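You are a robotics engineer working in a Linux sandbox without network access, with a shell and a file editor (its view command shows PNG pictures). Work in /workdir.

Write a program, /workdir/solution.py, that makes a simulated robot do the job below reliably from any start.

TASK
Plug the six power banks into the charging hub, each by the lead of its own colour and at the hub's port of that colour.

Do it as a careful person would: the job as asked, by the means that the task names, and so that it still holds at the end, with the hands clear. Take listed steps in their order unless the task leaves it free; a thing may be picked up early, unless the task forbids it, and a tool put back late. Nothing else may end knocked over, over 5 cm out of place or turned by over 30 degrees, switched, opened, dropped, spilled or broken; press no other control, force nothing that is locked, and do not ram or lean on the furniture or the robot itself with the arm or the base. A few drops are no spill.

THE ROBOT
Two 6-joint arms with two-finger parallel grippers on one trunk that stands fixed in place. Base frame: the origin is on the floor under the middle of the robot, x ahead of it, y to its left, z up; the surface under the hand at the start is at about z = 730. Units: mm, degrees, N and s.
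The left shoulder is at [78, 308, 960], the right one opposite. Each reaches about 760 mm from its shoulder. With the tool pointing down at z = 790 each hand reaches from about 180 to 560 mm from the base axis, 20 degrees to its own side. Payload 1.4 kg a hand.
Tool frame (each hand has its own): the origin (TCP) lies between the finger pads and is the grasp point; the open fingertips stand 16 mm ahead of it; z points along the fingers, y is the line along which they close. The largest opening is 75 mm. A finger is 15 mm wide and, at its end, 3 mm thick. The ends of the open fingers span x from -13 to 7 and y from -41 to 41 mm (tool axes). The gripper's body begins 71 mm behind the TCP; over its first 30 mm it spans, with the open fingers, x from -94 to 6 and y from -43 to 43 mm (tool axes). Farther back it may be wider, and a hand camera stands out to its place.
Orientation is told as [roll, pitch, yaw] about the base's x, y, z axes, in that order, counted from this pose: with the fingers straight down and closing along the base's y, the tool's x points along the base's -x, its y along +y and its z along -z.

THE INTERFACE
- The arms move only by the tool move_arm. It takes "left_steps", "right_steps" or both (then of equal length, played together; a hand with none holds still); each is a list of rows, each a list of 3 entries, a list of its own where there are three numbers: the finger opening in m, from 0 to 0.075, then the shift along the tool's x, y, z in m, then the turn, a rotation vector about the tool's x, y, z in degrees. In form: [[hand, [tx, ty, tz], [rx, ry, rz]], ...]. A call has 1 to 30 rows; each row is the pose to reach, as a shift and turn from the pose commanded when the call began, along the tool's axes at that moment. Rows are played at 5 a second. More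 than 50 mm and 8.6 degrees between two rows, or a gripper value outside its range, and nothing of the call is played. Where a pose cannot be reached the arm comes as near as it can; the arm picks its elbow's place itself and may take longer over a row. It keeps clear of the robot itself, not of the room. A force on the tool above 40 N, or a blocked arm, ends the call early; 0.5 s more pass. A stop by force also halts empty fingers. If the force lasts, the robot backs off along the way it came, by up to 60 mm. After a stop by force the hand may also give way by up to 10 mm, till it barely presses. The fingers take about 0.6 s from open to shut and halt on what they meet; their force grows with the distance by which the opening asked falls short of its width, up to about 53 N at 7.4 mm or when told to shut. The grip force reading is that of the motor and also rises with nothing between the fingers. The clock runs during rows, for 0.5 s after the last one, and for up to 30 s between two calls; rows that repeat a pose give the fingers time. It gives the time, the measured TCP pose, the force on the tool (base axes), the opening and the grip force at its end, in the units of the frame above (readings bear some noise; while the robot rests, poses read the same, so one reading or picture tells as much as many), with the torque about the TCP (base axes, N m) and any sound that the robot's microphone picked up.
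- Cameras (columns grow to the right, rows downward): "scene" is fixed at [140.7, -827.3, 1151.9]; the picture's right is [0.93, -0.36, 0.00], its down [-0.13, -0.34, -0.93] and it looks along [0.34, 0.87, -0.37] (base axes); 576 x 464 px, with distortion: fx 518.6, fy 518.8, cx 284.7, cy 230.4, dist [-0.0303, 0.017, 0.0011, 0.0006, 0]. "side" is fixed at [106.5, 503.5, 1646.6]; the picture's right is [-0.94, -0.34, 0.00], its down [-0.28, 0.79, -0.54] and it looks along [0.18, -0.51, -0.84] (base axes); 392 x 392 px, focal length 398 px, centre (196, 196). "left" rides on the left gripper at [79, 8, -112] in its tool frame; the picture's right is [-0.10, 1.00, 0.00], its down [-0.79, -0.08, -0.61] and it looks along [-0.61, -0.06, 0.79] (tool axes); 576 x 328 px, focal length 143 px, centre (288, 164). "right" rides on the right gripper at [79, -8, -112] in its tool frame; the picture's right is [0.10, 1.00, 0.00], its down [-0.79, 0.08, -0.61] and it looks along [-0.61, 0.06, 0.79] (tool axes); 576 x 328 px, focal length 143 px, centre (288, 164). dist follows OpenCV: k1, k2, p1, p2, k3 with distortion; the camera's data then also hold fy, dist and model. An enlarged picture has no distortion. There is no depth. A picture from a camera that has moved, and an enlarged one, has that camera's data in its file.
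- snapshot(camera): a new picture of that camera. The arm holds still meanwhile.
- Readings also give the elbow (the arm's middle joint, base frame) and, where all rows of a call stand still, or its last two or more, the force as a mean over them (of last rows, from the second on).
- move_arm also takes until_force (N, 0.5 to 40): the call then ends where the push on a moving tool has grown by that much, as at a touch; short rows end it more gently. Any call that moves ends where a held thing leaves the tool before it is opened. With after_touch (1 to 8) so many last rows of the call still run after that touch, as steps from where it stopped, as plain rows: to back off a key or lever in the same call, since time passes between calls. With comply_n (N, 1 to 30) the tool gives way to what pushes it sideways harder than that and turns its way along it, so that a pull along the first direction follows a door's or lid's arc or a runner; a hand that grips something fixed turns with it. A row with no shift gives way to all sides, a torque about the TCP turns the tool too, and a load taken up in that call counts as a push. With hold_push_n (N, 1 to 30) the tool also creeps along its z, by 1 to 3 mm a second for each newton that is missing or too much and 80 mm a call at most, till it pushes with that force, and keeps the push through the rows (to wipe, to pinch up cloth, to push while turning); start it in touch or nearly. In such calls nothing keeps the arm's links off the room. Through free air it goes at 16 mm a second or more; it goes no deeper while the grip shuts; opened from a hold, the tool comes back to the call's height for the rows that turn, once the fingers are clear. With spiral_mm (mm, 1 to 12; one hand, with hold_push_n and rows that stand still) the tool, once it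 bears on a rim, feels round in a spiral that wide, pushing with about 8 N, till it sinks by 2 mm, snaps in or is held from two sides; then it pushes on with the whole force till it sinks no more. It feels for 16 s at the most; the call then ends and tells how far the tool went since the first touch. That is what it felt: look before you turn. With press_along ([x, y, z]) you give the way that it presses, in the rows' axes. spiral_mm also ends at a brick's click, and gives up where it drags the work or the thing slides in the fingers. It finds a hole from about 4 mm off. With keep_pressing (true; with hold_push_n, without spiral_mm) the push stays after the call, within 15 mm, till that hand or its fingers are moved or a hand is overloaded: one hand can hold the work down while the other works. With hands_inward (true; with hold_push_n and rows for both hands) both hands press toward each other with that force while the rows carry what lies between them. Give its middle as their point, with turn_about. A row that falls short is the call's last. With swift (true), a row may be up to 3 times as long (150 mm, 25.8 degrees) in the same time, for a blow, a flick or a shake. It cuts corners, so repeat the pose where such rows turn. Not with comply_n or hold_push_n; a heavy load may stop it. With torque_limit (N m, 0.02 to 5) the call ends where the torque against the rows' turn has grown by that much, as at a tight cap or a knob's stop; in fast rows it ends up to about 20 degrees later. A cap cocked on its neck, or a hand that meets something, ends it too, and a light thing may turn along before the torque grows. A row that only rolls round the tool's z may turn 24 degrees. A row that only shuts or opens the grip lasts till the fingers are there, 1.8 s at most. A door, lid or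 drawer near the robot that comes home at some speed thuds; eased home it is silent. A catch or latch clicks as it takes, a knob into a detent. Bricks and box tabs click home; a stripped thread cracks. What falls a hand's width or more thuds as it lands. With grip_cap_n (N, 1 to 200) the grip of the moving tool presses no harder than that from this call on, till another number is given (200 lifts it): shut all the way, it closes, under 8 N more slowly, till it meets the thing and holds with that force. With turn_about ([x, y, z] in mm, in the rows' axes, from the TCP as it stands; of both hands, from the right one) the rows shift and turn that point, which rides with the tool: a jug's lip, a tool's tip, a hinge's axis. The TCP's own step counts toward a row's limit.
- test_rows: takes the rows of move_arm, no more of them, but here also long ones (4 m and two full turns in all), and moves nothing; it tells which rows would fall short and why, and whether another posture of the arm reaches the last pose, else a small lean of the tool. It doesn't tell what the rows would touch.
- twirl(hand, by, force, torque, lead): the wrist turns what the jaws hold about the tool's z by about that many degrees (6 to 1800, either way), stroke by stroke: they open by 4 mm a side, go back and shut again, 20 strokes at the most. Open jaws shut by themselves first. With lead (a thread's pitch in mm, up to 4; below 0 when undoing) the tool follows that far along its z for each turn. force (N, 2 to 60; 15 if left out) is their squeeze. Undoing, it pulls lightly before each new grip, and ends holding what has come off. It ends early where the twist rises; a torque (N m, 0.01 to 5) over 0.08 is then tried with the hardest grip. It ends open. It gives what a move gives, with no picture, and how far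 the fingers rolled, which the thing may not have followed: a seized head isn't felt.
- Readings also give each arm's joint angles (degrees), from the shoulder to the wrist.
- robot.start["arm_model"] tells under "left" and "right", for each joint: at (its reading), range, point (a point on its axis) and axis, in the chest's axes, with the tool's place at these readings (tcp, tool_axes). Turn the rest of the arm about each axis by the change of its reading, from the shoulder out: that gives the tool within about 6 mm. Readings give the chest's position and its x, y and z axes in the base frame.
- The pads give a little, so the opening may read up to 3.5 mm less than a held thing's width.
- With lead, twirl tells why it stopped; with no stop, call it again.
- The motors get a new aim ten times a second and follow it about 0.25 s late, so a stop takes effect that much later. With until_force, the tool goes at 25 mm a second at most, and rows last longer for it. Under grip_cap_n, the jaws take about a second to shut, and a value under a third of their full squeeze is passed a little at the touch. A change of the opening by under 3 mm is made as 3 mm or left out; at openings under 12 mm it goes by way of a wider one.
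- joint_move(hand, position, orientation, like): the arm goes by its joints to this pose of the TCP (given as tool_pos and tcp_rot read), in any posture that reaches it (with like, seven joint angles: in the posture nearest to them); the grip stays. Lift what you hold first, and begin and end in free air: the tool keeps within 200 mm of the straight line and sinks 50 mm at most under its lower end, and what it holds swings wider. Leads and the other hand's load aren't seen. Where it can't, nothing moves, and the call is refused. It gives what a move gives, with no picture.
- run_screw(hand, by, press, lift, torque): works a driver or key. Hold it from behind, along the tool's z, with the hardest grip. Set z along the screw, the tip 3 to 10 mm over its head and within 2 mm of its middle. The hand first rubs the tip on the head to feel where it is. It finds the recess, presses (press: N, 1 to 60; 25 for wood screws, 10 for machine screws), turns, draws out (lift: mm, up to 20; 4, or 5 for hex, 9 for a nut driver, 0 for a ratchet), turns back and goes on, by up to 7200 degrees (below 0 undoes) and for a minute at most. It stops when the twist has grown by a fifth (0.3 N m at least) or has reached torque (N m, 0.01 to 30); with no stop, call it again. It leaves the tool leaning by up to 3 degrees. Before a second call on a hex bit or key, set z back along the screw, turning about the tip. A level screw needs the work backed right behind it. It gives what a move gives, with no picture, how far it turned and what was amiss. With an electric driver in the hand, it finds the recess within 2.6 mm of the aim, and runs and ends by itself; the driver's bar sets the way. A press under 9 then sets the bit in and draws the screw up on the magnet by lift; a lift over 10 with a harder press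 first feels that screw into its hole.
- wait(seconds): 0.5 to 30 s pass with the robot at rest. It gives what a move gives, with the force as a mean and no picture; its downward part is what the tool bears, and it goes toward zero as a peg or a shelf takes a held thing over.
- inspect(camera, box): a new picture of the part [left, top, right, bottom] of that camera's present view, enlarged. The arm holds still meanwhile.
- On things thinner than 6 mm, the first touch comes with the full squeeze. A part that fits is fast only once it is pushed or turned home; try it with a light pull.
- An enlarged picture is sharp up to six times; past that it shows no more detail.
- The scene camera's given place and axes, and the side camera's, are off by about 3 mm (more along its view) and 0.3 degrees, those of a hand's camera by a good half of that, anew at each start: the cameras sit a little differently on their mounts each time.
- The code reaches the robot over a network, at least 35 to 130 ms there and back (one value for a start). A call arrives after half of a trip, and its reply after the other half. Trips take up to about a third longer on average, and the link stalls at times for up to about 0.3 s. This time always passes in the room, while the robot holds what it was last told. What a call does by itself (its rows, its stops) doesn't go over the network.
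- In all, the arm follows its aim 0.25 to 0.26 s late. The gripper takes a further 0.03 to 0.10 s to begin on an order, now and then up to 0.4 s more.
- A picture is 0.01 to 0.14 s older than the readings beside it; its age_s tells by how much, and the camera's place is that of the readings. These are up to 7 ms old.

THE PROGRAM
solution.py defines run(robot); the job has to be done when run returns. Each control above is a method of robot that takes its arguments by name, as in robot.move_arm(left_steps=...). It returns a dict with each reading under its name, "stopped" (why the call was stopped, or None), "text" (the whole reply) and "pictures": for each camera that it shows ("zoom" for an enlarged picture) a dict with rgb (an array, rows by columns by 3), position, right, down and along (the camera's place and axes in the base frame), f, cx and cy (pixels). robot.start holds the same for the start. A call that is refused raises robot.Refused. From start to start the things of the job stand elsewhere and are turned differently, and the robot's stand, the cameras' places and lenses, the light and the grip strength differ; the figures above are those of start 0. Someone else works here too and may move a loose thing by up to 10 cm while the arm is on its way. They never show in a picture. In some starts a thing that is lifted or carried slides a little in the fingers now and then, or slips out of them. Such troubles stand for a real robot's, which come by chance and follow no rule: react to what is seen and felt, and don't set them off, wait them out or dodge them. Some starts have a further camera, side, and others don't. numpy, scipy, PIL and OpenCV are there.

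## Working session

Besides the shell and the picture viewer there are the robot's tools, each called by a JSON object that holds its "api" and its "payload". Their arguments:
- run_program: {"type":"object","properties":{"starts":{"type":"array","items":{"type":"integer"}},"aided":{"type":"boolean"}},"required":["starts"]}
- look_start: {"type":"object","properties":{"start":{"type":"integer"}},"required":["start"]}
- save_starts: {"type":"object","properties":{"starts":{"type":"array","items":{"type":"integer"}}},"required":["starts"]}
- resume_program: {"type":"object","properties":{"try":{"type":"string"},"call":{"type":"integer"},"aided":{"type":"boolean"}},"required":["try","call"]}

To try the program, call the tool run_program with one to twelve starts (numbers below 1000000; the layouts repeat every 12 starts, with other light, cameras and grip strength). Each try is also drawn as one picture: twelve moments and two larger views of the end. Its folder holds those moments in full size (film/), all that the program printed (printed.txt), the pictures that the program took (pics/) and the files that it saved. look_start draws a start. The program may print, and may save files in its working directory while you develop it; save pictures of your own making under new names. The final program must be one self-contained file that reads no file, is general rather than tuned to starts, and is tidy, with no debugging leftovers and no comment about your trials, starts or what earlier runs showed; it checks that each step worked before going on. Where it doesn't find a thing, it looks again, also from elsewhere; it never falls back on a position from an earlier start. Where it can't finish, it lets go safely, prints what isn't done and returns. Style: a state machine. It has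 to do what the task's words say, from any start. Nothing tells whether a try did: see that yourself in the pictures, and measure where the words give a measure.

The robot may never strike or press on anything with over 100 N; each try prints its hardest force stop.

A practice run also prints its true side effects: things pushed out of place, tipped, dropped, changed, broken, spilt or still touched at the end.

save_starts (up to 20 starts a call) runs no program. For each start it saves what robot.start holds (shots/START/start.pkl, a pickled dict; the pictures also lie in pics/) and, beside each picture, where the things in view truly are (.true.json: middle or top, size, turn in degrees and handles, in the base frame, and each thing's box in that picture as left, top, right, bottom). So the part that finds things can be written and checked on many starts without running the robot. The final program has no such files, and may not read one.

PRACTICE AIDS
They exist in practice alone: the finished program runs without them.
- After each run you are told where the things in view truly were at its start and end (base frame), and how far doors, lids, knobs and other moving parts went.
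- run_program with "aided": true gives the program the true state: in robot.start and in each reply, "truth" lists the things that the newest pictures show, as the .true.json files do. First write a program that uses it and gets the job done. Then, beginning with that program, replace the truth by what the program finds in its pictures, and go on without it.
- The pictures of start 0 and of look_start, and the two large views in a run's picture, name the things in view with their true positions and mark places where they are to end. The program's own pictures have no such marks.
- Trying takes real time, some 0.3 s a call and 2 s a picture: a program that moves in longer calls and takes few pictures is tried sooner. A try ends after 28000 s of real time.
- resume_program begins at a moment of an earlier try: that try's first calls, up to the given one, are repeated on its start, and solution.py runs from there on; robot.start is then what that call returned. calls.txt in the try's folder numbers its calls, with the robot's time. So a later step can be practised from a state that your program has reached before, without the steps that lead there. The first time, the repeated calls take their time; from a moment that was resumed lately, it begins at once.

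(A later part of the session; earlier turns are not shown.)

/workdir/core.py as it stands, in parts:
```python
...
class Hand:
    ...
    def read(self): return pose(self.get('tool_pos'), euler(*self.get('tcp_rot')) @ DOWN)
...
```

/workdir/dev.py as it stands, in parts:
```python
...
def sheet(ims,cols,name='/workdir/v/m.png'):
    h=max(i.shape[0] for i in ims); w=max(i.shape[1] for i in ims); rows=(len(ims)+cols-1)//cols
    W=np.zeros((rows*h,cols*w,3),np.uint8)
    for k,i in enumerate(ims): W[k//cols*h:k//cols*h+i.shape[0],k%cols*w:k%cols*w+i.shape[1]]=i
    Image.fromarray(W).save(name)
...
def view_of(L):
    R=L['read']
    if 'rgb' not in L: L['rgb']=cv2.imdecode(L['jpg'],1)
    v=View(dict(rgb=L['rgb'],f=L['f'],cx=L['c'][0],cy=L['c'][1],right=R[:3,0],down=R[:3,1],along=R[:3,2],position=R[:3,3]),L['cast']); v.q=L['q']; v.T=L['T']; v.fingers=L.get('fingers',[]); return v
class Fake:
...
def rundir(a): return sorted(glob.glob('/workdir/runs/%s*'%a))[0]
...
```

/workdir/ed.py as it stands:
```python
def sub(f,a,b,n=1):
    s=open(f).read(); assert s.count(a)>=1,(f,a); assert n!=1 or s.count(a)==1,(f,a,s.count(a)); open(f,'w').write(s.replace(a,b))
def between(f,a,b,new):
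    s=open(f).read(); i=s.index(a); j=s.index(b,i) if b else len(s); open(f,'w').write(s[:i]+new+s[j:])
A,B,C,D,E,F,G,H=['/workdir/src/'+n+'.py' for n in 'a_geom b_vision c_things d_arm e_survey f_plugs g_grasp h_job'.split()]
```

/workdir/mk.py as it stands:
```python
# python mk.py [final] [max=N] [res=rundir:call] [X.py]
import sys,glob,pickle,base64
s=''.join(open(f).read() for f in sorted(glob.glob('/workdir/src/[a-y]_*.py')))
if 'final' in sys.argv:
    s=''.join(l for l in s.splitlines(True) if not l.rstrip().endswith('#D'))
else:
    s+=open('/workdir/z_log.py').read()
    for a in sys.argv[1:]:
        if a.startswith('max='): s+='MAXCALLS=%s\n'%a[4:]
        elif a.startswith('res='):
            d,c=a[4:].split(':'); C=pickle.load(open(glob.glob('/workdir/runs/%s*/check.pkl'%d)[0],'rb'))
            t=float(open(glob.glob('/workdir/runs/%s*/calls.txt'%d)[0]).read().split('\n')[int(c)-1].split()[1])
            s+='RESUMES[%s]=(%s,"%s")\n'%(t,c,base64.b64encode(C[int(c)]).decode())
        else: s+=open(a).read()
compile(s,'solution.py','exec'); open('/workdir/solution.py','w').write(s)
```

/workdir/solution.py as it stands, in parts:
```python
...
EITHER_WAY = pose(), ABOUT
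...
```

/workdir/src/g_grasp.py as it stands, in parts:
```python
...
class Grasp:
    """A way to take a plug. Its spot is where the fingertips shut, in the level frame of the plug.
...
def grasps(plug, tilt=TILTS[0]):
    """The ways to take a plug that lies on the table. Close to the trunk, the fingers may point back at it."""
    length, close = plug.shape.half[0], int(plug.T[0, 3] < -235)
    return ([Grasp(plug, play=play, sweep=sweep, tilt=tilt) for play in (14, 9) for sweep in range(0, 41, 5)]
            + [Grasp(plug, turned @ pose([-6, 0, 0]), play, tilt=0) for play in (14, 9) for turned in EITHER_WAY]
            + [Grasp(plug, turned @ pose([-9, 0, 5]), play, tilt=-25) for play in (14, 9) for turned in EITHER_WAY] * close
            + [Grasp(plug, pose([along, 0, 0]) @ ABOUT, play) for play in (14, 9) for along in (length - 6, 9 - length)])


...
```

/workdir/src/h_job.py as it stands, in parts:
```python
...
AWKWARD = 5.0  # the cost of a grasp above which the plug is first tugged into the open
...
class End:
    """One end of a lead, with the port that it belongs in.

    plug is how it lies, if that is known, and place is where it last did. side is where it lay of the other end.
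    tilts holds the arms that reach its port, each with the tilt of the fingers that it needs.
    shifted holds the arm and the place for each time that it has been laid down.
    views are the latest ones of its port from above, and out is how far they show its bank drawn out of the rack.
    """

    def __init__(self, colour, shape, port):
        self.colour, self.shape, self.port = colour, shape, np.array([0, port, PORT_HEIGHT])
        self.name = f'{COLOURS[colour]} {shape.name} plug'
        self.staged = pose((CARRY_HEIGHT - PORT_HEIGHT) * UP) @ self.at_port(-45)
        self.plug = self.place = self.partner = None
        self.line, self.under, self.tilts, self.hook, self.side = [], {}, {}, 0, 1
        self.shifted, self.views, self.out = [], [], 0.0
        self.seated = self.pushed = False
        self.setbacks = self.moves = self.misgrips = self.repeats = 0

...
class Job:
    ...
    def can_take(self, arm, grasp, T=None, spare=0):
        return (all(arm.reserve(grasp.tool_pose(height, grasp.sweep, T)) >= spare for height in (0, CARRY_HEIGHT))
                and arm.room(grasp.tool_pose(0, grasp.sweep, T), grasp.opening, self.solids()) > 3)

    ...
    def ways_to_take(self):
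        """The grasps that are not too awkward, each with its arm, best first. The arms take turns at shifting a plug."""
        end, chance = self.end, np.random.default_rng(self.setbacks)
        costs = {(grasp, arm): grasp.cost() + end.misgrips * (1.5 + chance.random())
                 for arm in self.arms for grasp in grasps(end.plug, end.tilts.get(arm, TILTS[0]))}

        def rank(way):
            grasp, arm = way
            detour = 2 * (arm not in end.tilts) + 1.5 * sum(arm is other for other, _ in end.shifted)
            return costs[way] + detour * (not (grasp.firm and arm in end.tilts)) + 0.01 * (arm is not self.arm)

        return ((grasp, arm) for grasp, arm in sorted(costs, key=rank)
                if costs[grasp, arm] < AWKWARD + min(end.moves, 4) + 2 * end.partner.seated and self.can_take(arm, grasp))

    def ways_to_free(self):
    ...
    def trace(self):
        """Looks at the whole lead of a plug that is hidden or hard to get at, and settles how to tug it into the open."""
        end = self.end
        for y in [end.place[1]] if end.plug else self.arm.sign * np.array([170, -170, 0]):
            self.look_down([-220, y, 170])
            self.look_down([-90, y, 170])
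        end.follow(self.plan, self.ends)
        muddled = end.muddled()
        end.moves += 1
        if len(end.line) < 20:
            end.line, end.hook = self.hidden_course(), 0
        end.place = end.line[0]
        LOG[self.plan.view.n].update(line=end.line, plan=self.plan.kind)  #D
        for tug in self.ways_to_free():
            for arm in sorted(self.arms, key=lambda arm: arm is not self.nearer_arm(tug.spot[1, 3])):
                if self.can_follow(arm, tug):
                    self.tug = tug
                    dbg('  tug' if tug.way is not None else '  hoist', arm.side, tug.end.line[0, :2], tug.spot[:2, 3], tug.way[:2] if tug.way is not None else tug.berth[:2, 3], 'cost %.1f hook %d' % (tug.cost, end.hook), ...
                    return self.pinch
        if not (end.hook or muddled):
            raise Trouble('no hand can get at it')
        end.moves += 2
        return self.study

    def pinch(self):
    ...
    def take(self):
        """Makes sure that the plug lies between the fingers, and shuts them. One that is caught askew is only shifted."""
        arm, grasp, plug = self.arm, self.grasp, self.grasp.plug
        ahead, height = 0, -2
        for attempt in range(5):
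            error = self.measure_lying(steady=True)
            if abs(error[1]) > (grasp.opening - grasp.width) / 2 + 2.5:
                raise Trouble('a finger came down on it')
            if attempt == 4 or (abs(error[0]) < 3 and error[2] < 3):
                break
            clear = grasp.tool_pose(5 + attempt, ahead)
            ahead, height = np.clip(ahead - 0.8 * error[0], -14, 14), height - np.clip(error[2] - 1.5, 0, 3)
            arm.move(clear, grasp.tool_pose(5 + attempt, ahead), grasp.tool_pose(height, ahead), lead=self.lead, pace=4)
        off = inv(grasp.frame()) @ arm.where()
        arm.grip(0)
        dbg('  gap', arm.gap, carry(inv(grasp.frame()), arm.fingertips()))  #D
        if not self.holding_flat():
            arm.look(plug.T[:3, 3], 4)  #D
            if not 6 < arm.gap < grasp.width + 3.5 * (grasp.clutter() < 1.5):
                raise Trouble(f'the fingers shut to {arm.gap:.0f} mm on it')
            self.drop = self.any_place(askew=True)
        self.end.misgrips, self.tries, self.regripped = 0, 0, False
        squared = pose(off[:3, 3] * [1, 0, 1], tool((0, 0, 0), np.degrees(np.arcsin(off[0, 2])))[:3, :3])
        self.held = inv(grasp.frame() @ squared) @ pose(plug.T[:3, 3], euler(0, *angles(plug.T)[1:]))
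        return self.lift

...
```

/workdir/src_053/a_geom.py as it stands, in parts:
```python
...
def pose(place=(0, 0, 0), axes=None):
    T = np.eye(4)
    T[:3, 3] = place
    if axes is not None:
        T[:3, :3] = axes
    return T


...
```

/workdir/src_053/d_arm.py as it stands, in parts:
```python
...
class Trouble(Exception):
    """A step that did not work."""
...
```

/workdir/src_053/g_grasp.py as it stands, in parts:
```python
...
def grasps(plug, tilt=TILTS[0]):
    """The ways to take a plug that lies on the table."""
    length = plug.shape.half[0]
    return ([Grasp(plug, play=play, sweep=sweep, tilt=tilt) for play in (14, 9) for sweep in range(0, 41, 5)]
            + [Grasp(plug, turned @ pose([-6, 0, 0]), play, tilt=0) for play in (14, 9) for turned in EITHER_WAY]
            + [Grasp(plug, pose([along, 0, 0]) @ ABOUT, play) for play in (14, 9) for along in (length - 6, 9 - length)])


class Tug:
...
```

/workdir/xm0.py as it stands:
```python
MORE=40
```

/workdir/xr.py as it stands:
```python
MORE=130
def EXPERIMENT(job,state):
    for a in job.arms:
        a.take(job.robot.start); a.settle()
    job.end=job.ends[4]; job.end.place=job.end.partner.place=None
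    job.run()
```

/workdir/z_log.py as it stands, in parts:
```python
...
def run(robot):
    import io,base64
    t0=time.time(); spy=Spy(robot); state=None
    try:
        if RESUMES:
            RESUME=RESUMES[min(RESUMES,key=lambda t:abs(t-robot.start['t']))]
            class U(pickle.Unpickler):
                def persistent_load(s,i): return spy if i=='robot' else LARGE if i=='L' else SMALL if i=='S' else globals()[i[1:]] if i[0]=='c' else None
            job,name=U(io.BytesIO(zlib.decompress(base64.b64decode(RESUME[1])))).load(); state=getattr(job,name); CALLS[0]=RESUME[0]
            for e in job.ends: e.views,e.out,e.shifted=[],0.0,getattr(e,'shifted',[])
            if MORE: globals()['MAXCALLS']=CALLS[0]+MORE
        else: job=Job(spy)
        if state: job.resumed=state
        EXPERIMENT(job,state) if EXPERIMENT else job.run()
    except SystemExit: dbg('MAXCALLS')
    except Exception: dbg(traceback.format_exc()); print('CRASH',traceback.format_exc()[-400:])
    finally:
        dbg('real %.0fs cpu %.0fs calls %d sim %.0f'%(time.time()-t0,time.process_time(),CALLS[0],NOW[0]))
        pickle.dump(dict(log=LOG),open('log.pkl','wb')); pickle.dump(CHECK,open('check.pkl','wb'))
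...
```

```bash
cd /workdir && cat > ed54.py <<'E'
from ed import *
sub(H,'self.setbacks = self.moves = self.misgrips = self.repeats = 0','self.setbacks = self.moves = self.misgrips = self.repeats = self.stuck = 0')
sub(H,'''    views are the latest ones of its port''','''    stuck counts the times in a row that its cable could not be tugged.
    views are the latest ones of its port''')
sub(H,'''        return ((grasp, arm) for grasp, arm in sorted(costs, key=rank)
                if costs[grasp, arm] < AWKWARD + min(end.moves, 4) + 2 * end.partner.seated and self.can_take(arm, grasp))
''','''        limit = AWKWARD + min(end.moves, 4) + 2 * end.partner.seated + 4 * end.stuck
        return ((grasp, arm) for grasp, arm in sorted(costs, key=rank)
                if costs[grasp, arm] < limit and self.can_take(arm, grasp))
''')
sub(H,'''                    self.tug = tug
''','''                    self.tug, end.stuck = tug, 0
''')
sub(H,'''        if not (end.hook or muddled):
            raise Trouble('no hand can get at it')
        end.moves += 2
        return self.study
''','''        if end.hook or muddled:
            end.moves += 2
            return self.study
        end.stuck += 1
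        if not end.plug or end.stuck > 2:
            raise Trouble('no hand can get at it')
        return self.study
''')
sub(H,'''        self.end.misgrips, self.tries, self.regripped = 0, 0, False
''','''        self.end.misgrips, self.end.stuck, self.tries, self.regripped = 0, 0, 0, False
''')
sub('/workdir/z_log.py',"e.views,e.out,e.shifted=[],0.0,getattr(e,'shifted',[])","e.views,e.out,e.shifted,e.stuck=[],0.0,getattr(e,'shifted',[]),getattr(e,'stuck',0)")
E
python ed54.py; python dry.py | tail -1; sed -i 's/MORE=130/MORE=150/' xr.py; python mk.py res=054_start55:60 xr.py
```

```text
{'scan': 15, 'choose': 14, 'study': 10, 'T: it is not where it was seen': 1, 'recover': 11, 'trace': 11, 'pinch': 10, 'T: its cable is not where it w': 8, 'hover': 2, 'descend': 2, 'take': 2, 'lift': 2, 'pull': 2, 'T: its cable slipped out of th': 2, 'shift': 1}
```

{"api": "resume_program", "payload": {"try": "053_start55", "call": 57}}

```text
start 55: the program ran to its end; ended at 314 s after 151 calls; force stops 0; side effects: none; picture: runs/056_start55/film.png
truly, at the start (base frame, mm): orange lead middle [286.0, 275.0, 732.0]; orange large plug middle [408.0, 255.0, 734.0], turned -89.0 degrees; orange small plug middle [407.0, 299.0, 734.0], turned -89.0 degrees; red lead middle [263.0, 188.0, 734.0]; red large plug middle [387.0, 220.0, 734.0], turned -87.0 degrees; red small plug middle [382.0, 174.0, 735.0], turned -86.0 degrees; blue lead middle [318.0, 160.0, 733.0]; blue large plug middle [419.0, 86.0, 734.0], turned -116.0 degrees; blue small plug middle [437.0, 126.0, 734.0], turned -116.0 degrees; yellow lead middle [365.0, 31.0, 732.0]; yellow large plug middle [486.0, 3.0, 734.0], turned -113.0 degrees; yellow small plug middle [468.0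, -37.0, 734.0], turned -113.0 degrees; purple lead middle [340.0, -87.0, 732.0]; purple large plug middle [454.0, -135.0, 734.0], turned -102.0 degrees; purple small plug middle [464.0, -92.0, 734.0], turned -103.0 degrees; green lead middle [257.0, -192.0, 732.0]
truly, at the end (base frame, mm): orange lead middle [285.0, 277.0, 732.0]; orange large plug middle [408.0, 255.0, 734.0], turned -89.0 degrees; orange small plug middle [407.0, 299.0, 734.0], turned -89.0 degrees; red lead middle [393.0, 80.0, 740.0]; red large plug middle [517.0, 68.0, 764.0], turned -90.0 degrees; red small plug middle [461.0, 188.0, 734.0], turned -39.0 degrees; blue lead middle [391.0, 56.0, 732.0]; blue large plug middle [508.0, 38.0, 734.0], turned -78.0 degrees; blue small plug middle [511.0, 117.0, 734.0], turned -66.0 degrees; yellow lead middle [359.0, -12.0, 732.0]; yellow large plug middle [489.0, -1.0, 734.0], turned -91.0 degrees; yellow small plug middle [472.0, -41.0, 734.0], turned -88.0 degrees; purple lead middle [340.0, -87.0, 732.0]; purple large plug middle [454.0, -135.0, 734.0], turned -102.0 degrees; purple small plug middle [464.0, -92.0, 734.0], turned -103.0 degrees; green lead middle [257.0, -192.0, 732.0]
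```

```bash
cd /workdir && cat runs/056_start55/out.txt | grep -v "  tip\|  held\|  err\|  go\|  F \|sighted" | cut -c1-170 | head -70
```

```text
> scan  @62 93s
choose r rL(-283,158,20):3.0 rS(-287,180,56):4.3
> study red large plug @75 107s
  study [-279.3 163.1 4.6] [2.6 0.1 23.4] 1.35 #7
  awkward 3.0 0
> trace red large plug @79 112s
  burdens rL:0/93 rS:0/94
> study red large plug @83 115s
  study [-279.5 163.1 4.6] [4.7 0.1 23.1] 1.39 #11
  grasp left (array([-9.0, 0.0]), np.float64(0.0)) tilt -25 play 9 sweep 0 cost 8.7 snag 0 shove 0 drop [-200.0 154.0] 27
  lying 0.65 [-0.7 1.1 6.4] 11.0 [3.0 1.2 22.8] corner [2.6 -1.7 43.9] #13
  lying 0.87 [0.5 0.5 -1.5] 9.5 [2.9 1.2 23.9] corner [-1.8 0.9 7.2] #14
  lying 0.78 [0.5 -0.1 -1.1] 8.4 [2.8 1.2 23.9] corner [-2.0 0.7 7.9] #15
  lying 0.80 [0.2 0.1 0.1] 8.5 [2.8 1.3 24.3] corner [-2.2 0.4 7.6] #16
  lying 0.89 [-0.5 -0.2 -0.2] 8.3 [2.6 1.6 23.6] corner [-1.6 -0.0 7.6] #17
  lying 0.93 [-0.4 -0.4 -0.4] 7.9 [2.5 2.0 23.6] corner [-1.8 -0.3 7.8] #18
  gap 14.5 [-3.2 1.9 8.3]
> scan  @109 166s
choose r rL(-210,146,26):0.0 rS(-282,183,69):-0.0b22
> trace red small plug @111 167s
  burdens rS:0/110 rL:0/110
  tug left [-282.3 183.6] [-299.8 138.9] [113.1 -113.1] cost -0.4 hook 0 [-211.6 66.9]  #21
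  pinch 0.0 [-1.3 1.7 0.0] 1 [-7.4 -7.7 5.5]
  pinch 3.0 [-1.3 1.7 0.0] 1 [-7.0 -4.0 3.2]
  pulled 3.1
> scan  @128 213s
choose r rL(-150,61,34):0.0 rS(-181,80,59):-0.0
> study red large plug @130 216s
  study [-145.3 61.8 4.5] [-1.1 0.4 32.4] 1.29 #25
  grasp left firm tilt 30 play 14 sweep 0 cost 0.0 snag 0 shove 0 
  lying 0.92 [-1.4 -0.1 3.0] 7.5 [0.4 0.9 32.3] corner [1.8 -2.5 50.7] #27
  lying 0.91 [1.2 0.5 -0.7] 6.8 [0.5 1.5 32.2] corner [-0.4 -1.6 -0.6] #28
  gap 14.8 [-0.3 -1.8 -0.8]
> offer  @144 232s
   ! 246.5 None snap
> scan  @159 251s
choose r rS(-140,113,98):-0.0
> study red small plug @161 253s
  study [-136.5 112.7 4.0] [-0.6 0.1 98.5] 1.43 #37
  grasp right firm tilt 30 play 14 sweep 0 cost -0.0 snag 0 shove 0 drop [-140.0 112.0] 70
  lying 0.88 [0.6 -3.9 2.0] 6.0 [-0.6 1.2 99.1] corner [0.7 -10.6 57.6] #41
  lying 0.78 [-1.7 2.1 -2.6] 3.4 [-0.5 0.3 99.0] corner [-2.8 -0.4 0.9] #42
  gap 11.2 [-1.9 -1.1 1.5]
> scan  @184 281s
choose r rS(-138,116,90):-0.0
> study red small plug @187 286s
  study [-137.7 117.3 4.0] [-0.9 0.1 88.7] 1.45 #45
  grasp left (array([-6.0, 0.0]), np.float64(0.0)) tilt 0 play 14 sweep 0 cost 3.0 snag 0 shove 0 drop [-68.0 140.0] 35
  lying 0.89 [-0.9 -0.6 1.9] 6.0 [-0.8 -0.9 88.7] corner [-1.4 -3.4 50.8] #47
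  lying 0.89 [0.1 0.2 0.2] 6.2 [-0.8 -0.6 89.3] corner [-0.4 -0.4 -0.7] #48
  gap 11.5 [-0.2 1.4 -1.1]
> scan  @205 309s
choose r rS(-68,138,51):-0.0
> study red small plug @207 311s
  study [-67.9 138.8 4.0] [-0.3 0.2 50.7] 1.32 #51
MAXCALLS
real 329s cpu 43s calls 211 sim 313
```

```bash
cd /workdir && python - <<'E'
from ed import *
sub(G,'pose([-9, 0, 5])','pose([-9, 0, 8])')
E
echo "MORE=22" > xm0.py; python mk.py res=054_start55:40 xm0.py
```

```text
(no output)
```

{"api": "resume_program", "payload": {"try": "054_start55", "call": 40}}

```text
start 55: the program ran to its end; ended at 97 s after 23 calls; force stops 0; side effects: none; picture: runs/057_start55/film.png
truly, at the start (base frame, mm): orange lead middle [286.0, 275.0, 732.0]; orange large plug middle [408.0, 255.0, 734.0], turned -89.0 degrees; orange small plug middle [407.0, 299.0, 734.0], turned -89.0 degrees; red lead middle [263.0, 188.0, 734.0]; red large plug middle [387.0, 220.0, 734.0], turned -87.0 degrees; red small plug middle [382.0, 174.0, 735.0], turned -86.0 degrees; blue lead middle [318.0, 160.0, 733.0]; blue large plug middle [419.0, 86.0, 734.0], turned -116.0 degrees; blue small plug middle [437.0, 126.0, 734.0], turned -116.0 degrees; yellow lead middle [365.0, 31.0, 732.0]; yellow large plug middle [486.0, 3.0, 734.0], turned -113.0 degrees; yellow small plug middle [468.0, -37.0, 734.0], turned -113.0 degrees; purple lead middle [340.0, -87.0, 732.0]; purple large plug middle [454.0, -135.0, 734.0], turned -102.0 degrees; purple small plug middle [464.0, -92.0, 734.0], turned -103.0 degrees; green lead middle [257.0, -192.0, 732.0]
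truly, at the end (base frame, mm): orange lead middle [286.0, 275.0, 732.0]; orange large plug middle [408.0, 255.0, 734.0], turned -89.0 degrees; orange small plug middle [407.0, 299.0, 734.0], turned -89.0 degrees; red lead middle [292.0, 101.0, 733.0]; red large plug middle [375.0, 189.0, 734.0], turned -53.0 degrees; red small plug middle [395.0, 170.0, 734.0], turned -46.0 degrees; blue lead middle [331.0, 74.0, 736.0]; blue large plug middle [449.0, 89.0, 735.0], turned -65.0 degrees; blue small plug middle [439.0, 150.0, 734.0], turned -63.0 degrees; yellow lead middle [365.0, 31.0, 732.0]; yellow large plug middle [486.0, 3.0, 734.0], turned -113.0 degrees; yellow small plug middle [468.0, -37.0, 734.0], turned -113.0 degrees; purple lead middle [340.0, -87.0, 732.0]; purple large plug middle [454.0, -135.0, 734.0], turned -102.0 degrees; purple small plug middle [464.0, -92.0, 734.0], turned -103.0 degrees; green lead middle [257.0, -192.0, 732.0]
```

```bash
cd /workdir && python mk.py res=052_start47:36 xm0.py
```

```text
(no output)
```

{"api": "resume_program", "payload": {"try": "052_start47", "call": 36}}

```text
start 47: the program ran to its end; ended at 90 s after 23 calls; force stops 0; side effects: none; picture: runs/058_start47/film.png
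truly, at the start (base frame, mm): orange lead middle [303.0, 241.0, 733.0]; orange large plug middle [430.0, 239.0, 735.0], turned -84.0 degrees; orange small plug middle [418.0, 274.0, 734.0], turned -88.0 degrees; red lead middle [346.0, 214.0, 733.0]; red large plug middle [464.0, 187.0, 734.0], turned -118.0 degrees; red small plug middle [450.0, 144.0, 734.0], turned -114.0 degrees; blue lead middle [335.0, 51.0, 733.0]; blue large plug middle [455.0, 54.0, 734.0], turned -73.0 degrees; blue small plug middle [452.0, 101.0, 734.0], turned -79.0 degrees; yellow lead middle [296.0, -5.0, 733.0]; yellow large plug middle [419.0, -32.0, 734.0], turned -108.0 degrees; yellow small plug middle [401.0, -63.0, 734.0], turned -105.0 degrees; purple lead middle [354.0, -189.0, 732.0]; purple large plug middle [473.0, -155.0, 734.0], turned -64.0 degrees; purple small plug middle [454.0, -116.0, 734.0], turned -64.0 degrees; green lead middle [349.0, -286.0, 732.0]
truly, at the end (base frame, mm): orange lead middle [303.0, 241.0, 733.0]; orange large plug middle [430.0, 239.0, 735.0], turned -84.0 degrees; orange small plug middle [418.0, 274.0, 734.0], turned -88.0 degrees; red lead middle [346.0, 214.0, 733.0]; red large plug middle [464.0, 187.0, 734.0], turned -118.0 degrees; red small plug middle [450.0, 144.0, 734.0], turned -114.0 degrees; blue lead middle [326.0, 91.0, 732.0]; blue large plug middle [405.0, 7.0, 734.0], turned -123.0 degrees; blue small plug middle [447.0, 36.0, 734.0], turned -123.0 degrees; yellow lead middle [289.0, -1.0, 732.0]; yellow large plug middle [410.0, -16.0, 734.0], turned -107.0 degrees; yellow small plug middle [401.0, -63.0, 734.0], turned -109.0 degrees; purple lead middle [354.0, -189.0, 732.0]; purple large plug middle [473.0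, -155.0, 734.0], turned -64.0 degrees; purple small plug middle [454.0, -116.0, 734.0], turned -64.0 degrees; green lead middle [349.0, -286.0, 732.0]
```

```bash
cd /workdir && python mk.py res=052_start48:35 xm0.py
```

```text
(no output)
```

{"api": "resume_program", "payload": {"try": "052_start48", "call": 35}}

```text
start 48: the program ran to its end; ended at 94 s after 23 calls; force stops 0; side effects: none; picture: runs/059_start48/film.png
truly, at the start (base frame, mm): orange lead middle [355.0, 100.0, 732.0]; orange large plug middle [474.0, 134.0, 734.0], turned -64.0 degrees; orange small plug middle [455.0, 173.0, 734.0], turned -64.0 degrees; red lead middle [349.0, 65.0, 732.0]; red large plug middle [472.0, 85.0, 734.0], turned -91.0 degrees; red small plug middle [471.0, 41.0, 734.0], turned -91.0 degrees; blue lead middle [361.0, 6.0, 732.0]; blue large plug middle [473.0, -48.0, 734.0], turned -105.0 degrees; blue small plug middle [484.0, -5.0, 734.0], turned -105.0 degrees; yellow lead middle [329.0, -140.0, 732.0]; yellow large plug middle [453.0, -140.0, 734.0], turned -100.0 degrees; yellow small plug middle [445.0, -183.0, 734.0], turned -100.0 degrees; purple lead middle [292.0, -216.0, 732.0]; purple large plug middle [400.0, -277.0, 734.0], turned -109.0 degrees; purple small plug middle [414.0, -236.0, 734.0], turned -109.0 degrees; green lead middle [317.0, -361.0, 732.0]
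truly, at the end (base frame, mm): orange lead middle [356.0, 96.0, 732.0]; orange large plug middle [475.0, 133.0, 734.0], turned -63.0 degrees; orange small plug middle [452.0, 171.0, 734.0], turned -66.0 degrees; red lead middle [386.0, -30.0, 735.0]; red large plug middle [484.0, 69.0, 736.0], turned -44.0 degrees; red small plug middle [455.0, 31.0, 734.0], turned -18.0 degrees; blue lead middle [302.0, -75.0, 733.0]; blue large plug middle [404.0, -86.0, 734.0], turned -84.0 degrees; blue small plug middle [439.0, -74.0, 735.0], turned -87.0 degrees; yellow lead middle [329.0, -140.0, 732.0]; yellow large plug middle [453.0, -140.0, 734.0], turned -100.0 degrees; yellow small plug middle [445.0, -183.0, 734.0], turned -100.0 degrees; purple lead middle [292.0, -216.0, 732.0]; purple large plug middle [400.0, -277.0, 734.0], turned -109.0 degrees; purple small plug middle [414.0, -236.0, 734.0], turned -109.0 degrees; green lead middle [317.0, -361.0, 732.0]
```

```bash
cd /workdir && python mk.py res=047_start46:36 xm0.py
```

```text
(no output)
```

{"api": "resume_program", "payload": {"try": "047_start46", "call": 36}}

```text
start 46: the program ran to its end; ended at 92 s after 23 calls; force stops 0; side effects: none; picture: runs/060_start46/film.png
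truly, at the start (base frame, mm): orange lead middle [367.0, 261.0, 732.0]; orange large plug middle [489.0, 277.0, 734.0], turned -73.0 degrees; orange small plug middle [478.0, 320.0, 734.0], turned -72.0 degrees; red lead middle [284.0, 209.0, 733.0]; red large plug middle [402.0, 194.0, 735.0], turned -109.0 degrees; red small plug middle [398.0, 152.0, 734.0], turned -108.0 degrees; blue lead middle [354.0, 60.0, 735.0]; blue large plug middle [478.0, 73.0, 734.0], turned -75.0 degrees; blue small plug middle [464.0, 116.0, 734.0], turned -75.0 degrees; yellow lead middle [321.0, 41.0, 732.0]; yellow large plug middle [445.0, 9.0, 734.0], turned -114.0 degrees; yellow small plug middle [417.0, -33.0, 734.0], turned -109.0 degrees; purple lead middle [332.0, -36.0, 734.0]; purple large plug middle [415.0, -129.0, 734.0], turned -128.0 degrees; purple small plug middle [441.0, -94.0, 734.0], turned -128.0 degrees; green lead middle [297.0, -275.0, 733.0]
truly, at the end (base frame, mm): orange lead middle [367.0, 261.0, 732.0]; orange large plug middle [489.0, 277.0, 734.0], turned -73.0 degrees; orange small plug middle [478.0, 320.0, 734.0], turned -72.0 degrees; red lead middle [284.0, 209.0, 733.0]; red large plug middle [402.0, 194.0, 735.0], turned -109.0 degrees; red small plug middle [398.0, 152.0, 734.0], turned -108.0 degrees; blue lead middle [351.0, 61.0, 734.0]; blue large plug middle [473.0, 69.0, 734.0], turned -72.0 degrees; blue small plug middle [465.0, 115.0, 734.0], turned -68.0 degrees; yellow lead middle [323.0, 44.0, 732.0]; yellow large plug middle [445.0, 9.0, 734.0], turned -114.0 degrees; yellow small plug middle [417.0, -32.0, 734.0], turned -117.0 degrees; purple lead middle [306.0, -56.0, 732.0]; purple large plug middle [390.0, -139.0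, 734.0], turned -116.0 degrees; purple small plug middle [432.0, -96.0, 734.0], turned -119.0 degrees; green lead middle [297.0, -275.0, 733.0]
```

```bash
cd /workdir && python dry.py | tail -1; python mk.py final; python lint.py; awk 'length>122' solution.py | wc -l; cp -r src src_061; cp solution.py final_061.py; cat > e61.py <<'E'
# e61.py RUN:huby .. : the last review pictures of a final-build run that show the two green ports
from dev import *
ims=[]
for a in sys.argv[1:]:
    r,hy=a.split(':'); hy=float(hy)
    fs=sorted(glob.glob(rundir(r)+'/pics/*_zoom.json'),key=lambda f:int(f.split('/')[-1].split('_')[0]))
    V=[]
    for f in fs[::-1]:
        j=json.load(open(f))
        if abs(j['f']-429)<10 and j['position'][2]>930: V.append((f,j))
        elif abs(j['f']-286)>10: break
    for y in (220,90):
        P=np.array([515,hy+y,764.])
        def px(j):
            d=P-j['position']; return np.array([d@j['right'],d@j['down']])/(d@j['along'])*j['f']+[j['cx'],j['cy']]
        best=None
        for f,j in V:
            u=px(j)
            if not(60<u[0]<516 and 50<u[1]<278): continue
            im=np.array(Image.open(f[:-4]+'png').convert('RGB'))
            c=cv2.getRectSubPix(im,(110,120),tuple(map(float,u)))
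            g=c.astype(int); s=((g[...,1]>g[...,0]+20)&(g[...,1]>g[...,2]+10)).sum()
            if best is None or s>best[0]: best=s,c
        c=cv2.resize(best[1][::-1,::-1],None,fx=1.5,fy=1.5,interpolation=cv2.INTER_CUBIC) if best else np.zeros((180,165,3),np.uint8)
        c=(255*(c/255.)**.75).astype(np.uint8)
        cv2.putText(c,r[-2:]+(' bank' if y>100 else ' hub'),(2,172),0,.5,(255,255,255)); ims.append(c)
sheet(ims,6)
E
python e61.py 053_start53:50 053_start54:100 053_start55:50 053_start56:0 053_start57:50 053_start58:50
```

```text
{'scan': 15, 'choose': 14, 'study': 10, 'T: it is not where it was seen': 1, 'recover': 11, 'trace': 11, 'pinch': 10, 'T: its cable is not where it w': 8, 'hover': 2, 'descend': 2, 'take': 2, 'lift': 2, 'pull': 2, 'T: its cable slipped out of th': 2, 'shift': 1}
unused local path arm
attrs never read set()
undefined set()
1
```

View /workdir/v/m.png

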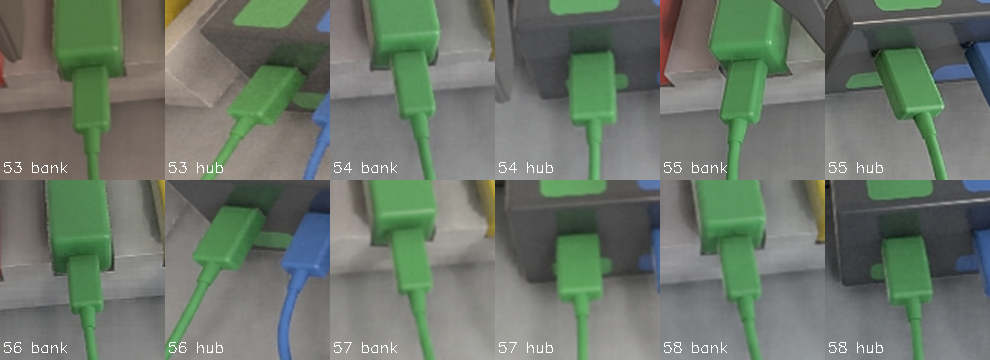

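```bash
cd /workdir && awk 'length>122 {print FILENAME": "FNR": "$0}' solution.py src/*.py; cat e61.py
```

```text
solution.py: 981:             + [Grasp(plug, turned @ pose([-9, 0, 8]), play, tilt=-25) for play in (14, 9) for turned in EITHER_WAY] * close
src/d_arm.py: 126:                 dbg('   SHORT', [l for l in reply['text'].split('\n') if 'out of reach' in l][0][50:], self.read[:3, 3], angles(self.read @ tool((0, 0, 0), 0)))  #D
src/g_grasp.py: 89:             + [Grasp(plug, turned @ pose([-9, 0, 8]), play, tilt=-25) for play in (14, 9) for turned in EITHER_WAY] * close
src/h_job.py: 285:         dbg('  burdens', ' '.join('%s%s:%d/%d' % (COLOURS[e.colour][0], e.shape.name[0].upper(), burden(e), len(e.line)) for e in [end] + rivals))  #D
src/h_job.py: 412:         dbg('  lying %.2f' % share, plug.T[:3, 3] - expected[:3, 3], plug.T[2, 3].round(1), angles(plug.T), 'corner', error, mark(view, plug))  #D
src/h_job.py: 424:         dbg('  held %.2f' % share, change[:3, 3], angles(change), 'gap', self.arm.gap, 'seat', self.seat(), mark(view, plug))  #D
src/h_job.py: 570:         dbg('choose', ''.join(COLOURS[c][0] for c in order), ' '.join('%s%s(%s):%.1f%s' % (COLOURS[e.colour][0], e.shape.name[0].upper(), '%d,%d,%d' % (*e.plug.T[:2, 3], angles(e.plug.T)[2]) if e.plug else '-', trouble[e], ''.join(COLOURS[c][0] + str(n) for c, n in e.under.items())) for e in sought))  #D
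src/h_job.py: 612:                     dbg('  grasp', arm.side, 'firm' if grasp.firm else (grasp.spot[:2, 3], angles(grasp.spot)[2].round()), 'tilt %d' % grasp.tilt, 'play %d sweep %d cost %.1f snag %d shove %d' % (grasp.opening - grasp.width + .1, grasp.sweep, grasp.cost(), grasp.snag(), grasp.shove()), '' if self.drop is None else 'drop %s %d' % (self.drop[:2, 3], angles(self.drop)[2]))  #D
src/h_job.py: 635:                     dbg('  tug' if tug.way is not None else '  hoist', arm.side, tug.end.line[0, :2], tug.spot[:2, 3], tug.way[:2] if tug.way is not None else tug.berth[:2, 3], 'cost %.1f hook %d' % (tug.cost, end.hook), tug.landing[:2], '' if tug.way is not None else 'hang %d yaw %d>%d spot %d' % (tug.plugs[0, 0], angles(tug.bend)[2], angles(tug.berth)[2], angles(tug.spot)[2]), '#%d' % self.plan.view.n)  #D
src/h_job.py: 894:         dbg('review', ' '.join(COLOURS[e.colour][0] + e.shape.name[0].upper() + str(np.array(e.depths()) - e.shape.seated) + 'OUT%d' % e.out * bool(e.out) for e in ends))  #D
# e61.py RUN:huby .. : the last review pictures of a final-build run that show the two green ports
from dev import *
ims=[]
for a in sys.argv[1:]:
    r,hy=a.split(':'); hy=float(hy)
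    fs=sorted(glob.glob(rundir(r)+'/pics/*_zoom.json'),key=lambda f:int(f.split('/')[-1].split('_')[0]))
    V=[]
    for f in fs[::-1]:
        j=json.load(open(f))
        if abs(j['f']-429)<10 and j['position'][2]>930: V.append((f,j))
        elif abs(j['f']-286)>10: break
    for y in (220,90):
        P=np.array([515,hy+y,764.])
        def px(j):
            d=P-j['position']; return np.array([d@j['right'],d@j['down']])/(d@j['along'])*j['f']+[j['cx'],j['cy']]
        best=None
        for f,j in V:
            u=px(j)
            if not(60<u[0]<516 and 50<u[1]<278): continue
            im=np.array(Image.open(f[:-4]+'png').convert('RGB'))
            c=cv2.getRectSubPix(im,(110,120),tuple(map(float,u)))
            g=c.astype(int); s=((g[...,1]>g[...,0]+20)&(g[...,1]>g[...,2]+10)).sum()
            if best is None or s>best[0]: best=s,c
        c=cv2.resize(best[1][::-1,::-1],None,fx=1.5,fy=1.5,interpolation=cv2.INTER_CUBIC) if best else np.zeros((180,165,3),np.uint8)
        c=(255*(c/255.)**.75).astype(np.uint8)
        cv2.putText(c,r[-2:]+(' bank' if y>100 else ' hub'),(2,172),0,.5,(255,255,255)); ims.append(c)
sheet(ims,6)
```

```bash
cd /workdir && sed -n 78,96p src/g_grasp.py
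```

```text
    def cost(self):
        return (self.clutter() + 3 * (not self.firm) + 2 * (self.sweep > 0) + self.sweep / 25 + self.shove() / 6
                + (14 - self.opening + self.width) / 12 + (self.tilt > TILTS[0]))


def grasps(plug, tilt=TILTS[0]):
    """The ways to take a plug that lies on the table. Close to the trunk, the fingers may point back at it."""
    length, close = plug.shape.half[0], int(plug.T[0, 3] < -235)
    return ([Grasp(plug, play=play, sweep=sweep, tilt=tilt) for play in (14, 9) for sweep in range(0, 41, 5)]
            + [Grasp(plug, turned @ pose([-6, 0, 0]), play, tilt=0) for play in (14, 9) for turned in EITHER_WAY]
            + [Grasp(plug, turned @ pose([-9, 0, 8]), play, tilt=-25) for play in (14, 9) for turned in EITHER_WAY] * close
            + [Grasp(plug, pose([along, 0, 0]) @ ABOUT, play) for play in (14, 9) for along in (length - 6, 9 - length)])


class Tug:
    """A way to draw a plug into the open by its cable: the level pose where that is pinched, and the way it is pulled."""
    OPENING, SQUEEZE = 18.0, 4
    CENTRED = pose([-6, 0, 0])  # puts the middle of the fingertips on the spot, rather than their corner
```

```bash
cd /workdir && python - <<'E'
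p='src/g_grasp.py'
s=open(p).read()
a='''    length, close = plug.shape.half[0], int(plug.T[0, 3] < -235)
    return ([Grasp(plug, play=play, sweep=sweep, tilt=tilt) for play in (14, 9) for sweep in range(0, 41, 5)]
            + [Grasp(plug, turned @ pose([-6, 0, 0]), play, tilt=0) for play in (14, 9) for turned in EITHER_WAY]
            + [Grasp(plug, turned @ pose([-9, 0, 8]), play, tilt=-25) for play in (14, 9) for turned in EITHER_WAY] * close
'''
b='''    length = plug.shape.half[0]
    leaning = EITHER_WAY if plug.T[0, 3] < -235 else []
    return ([Grasp(plug, play=play, sweep=sweep, tilt=tilt) for play in (14, 9) for sweep in range(0, 41, 5)]
            + [Grasp(plug, turned @ pose([-6, 0, 0]), play, tilt=0) for play in (14, 9) for turned in EITHER_WAY]
            + [Grasp(plug, turned @ pose([-9, 0, 8]), play, tilt=-25) for play in (14, 9) for turned in leaning]
'''
assert a in s
open(p,'w').write(s.replace(a,b))
E
python mk.py final && python lint.py; python dry.py 2>&1 | tail -5; awk 'length>122' solution.py; wc solution.py; cp -r src src_062; cp solution.py final_062.py
```

```text
unused local path arm
attrs never read set()
undefined set()
{'scan': 15, 'choose': 14, 'study': 10, 'T: it is not where it was seen': 1, 'recover': 11, 'trace': 11, 'pinch': 10, 'T: its cable is not where it w': 8, 'hover': 2, 'descend': 2, 'take': 2, 'lift': 2, 'pull': 2, 'T: its cable slipped out of th': 2, 'shift': 1}
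  2031  13540 105905 solution.py
```

```bash
cd /workdir && grep -n "def path" -A22 solution.py | head -50; grep -n -i "start \|trial\|dbg\|#D\|open(" solution.py | head -20
```

```text
1001:    def path(self, arm):
1002-        """The tool poses from the pinch to the place where the cable is let go of, and the one above that."""
1003-        steps = (12, 0.1), (12, 0.6), (12, 1), (3, 1), (80, 1)
1004-        return [self.tool_pose(height, pose(share * self.way) @ self.spot) for height, share in steps]
1005-
1006-
1007-class Hoist(Tug):
1008-    """A way to lift a loose lead near its bend till it hangs free of the others, and to lay it on top of them.
1009-
1010-    bend is the level pose at the fingers with x into the bend, and berth is where that is laid.
1011-    plugs are the places of its two plugs in that frame, once it is.
1012-    """
1013-
1014-    def __init__(self, end, spot, bend, plugs, covered, cost, berth=None):
1015-        super().__init__(end, spot, None, None if berth is None else carry(berth, plugs[0]), cost)
1016-        self.bend, self.plugs, self.covered, self.berth = bend, plugs, covered, berth
1017-
1018:    def path(self, arm):
1019-        """A lead with none on it is lifted as it is laid: in an arc, so that its plugs are not dragged over others.
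1020-
1021-        Any other is drawn out from under them, but clear of the table's edge, as it may drag one along.
1022-        That one may also ride up on a plug. To shed it, the plugs are set down and tipped over it.
1023-        """
1024-        short, long = np.sort(self.plugs[:, 0]) + 25
1025-
1026-        def arc(foot, way, shares):
1027-            way = way * min(1, (-45 - foot[0, 3]) / max(way[0], 1))
1028-            return [(3 + (long + 15) * share ** 0.85, pose(way * share ** 1.2) @ foot) for share in shares]
1029-
1030-        goal = self.berth @ inv(self.bend) @ self.spot
1031-        ahead = 0.8 * (self.end.line[0] - self.spot[:3, 3])
1032-        if self.covered:
1033-            ahead *= np.clip((-230 - self.spot[0, 3]) / max(ahead[0], 1), 0, 1)
1034-        rise = arc(self.spot, ahead, (0.03, 0.3, 0.65, 1.05))
1035-        top = rise[-1][1]
1036-        if self.covered and top[0, 3] < -150:
1037-            past = pose([80, 0, 0]) @ top
1038-            rise += [(short - 10, top), (short - 70, past), (long + 45, past)]
1039-        fall = arc(goal, (long + 15) * self.berth[:3, 0], (1, 0.7, 0.35, 0.1, 0))
1040-        steps = rise + [(long + 45, fall[0][1])] + fall + [(80, goal)]
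332:            start = misfit(self.x)
336:                weight = 1.5 / (1 + ((start + J @ step) / np.maximum(softness * reach * scale, 0.4)) ** 2) ** 2
338:                                        (J.T * weight) @ start + self.x / spread)
340:            self.matched = int((abs(start + J @ step) < np.maximum(0.3 * scale, 0.7)).sum())
451:        start = robot.start
583:            fit = Fit([view], parts, lambda x, _: view.T @ inv(camera(start + x)), np.full(6, 0.5), reaches)
584:            return fit.matched, start + fit.x
685:            start = pose([0, self.bank_ports[colour], 0]) @ drawn(out)
686:            fit = Fit([view], bank_parts(colour, start), lambda x, _: start @ pose(x[:3], euler(yaw=x[3])) @ inv(start),
855:            return pose(x[:3] - 0.9 * known * (known @ x[:3])) @ start @ pose(axes=turn(x[3:]))
885:            start = self.T @ pose(shift, euler(roll, pitch))
956:        start = min(self.spot[0, 3] + self.sweep + 4, tip + 12)
1077:    """The tugs that move the plug at the start of that end's line, best first. Each try asks for a longer one.
1456:            strain = np.maximum(norm(start - bend) - 15 - norm(places - bend, axis=1), 0) / 15
1479:        start = self.arm.where()
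```

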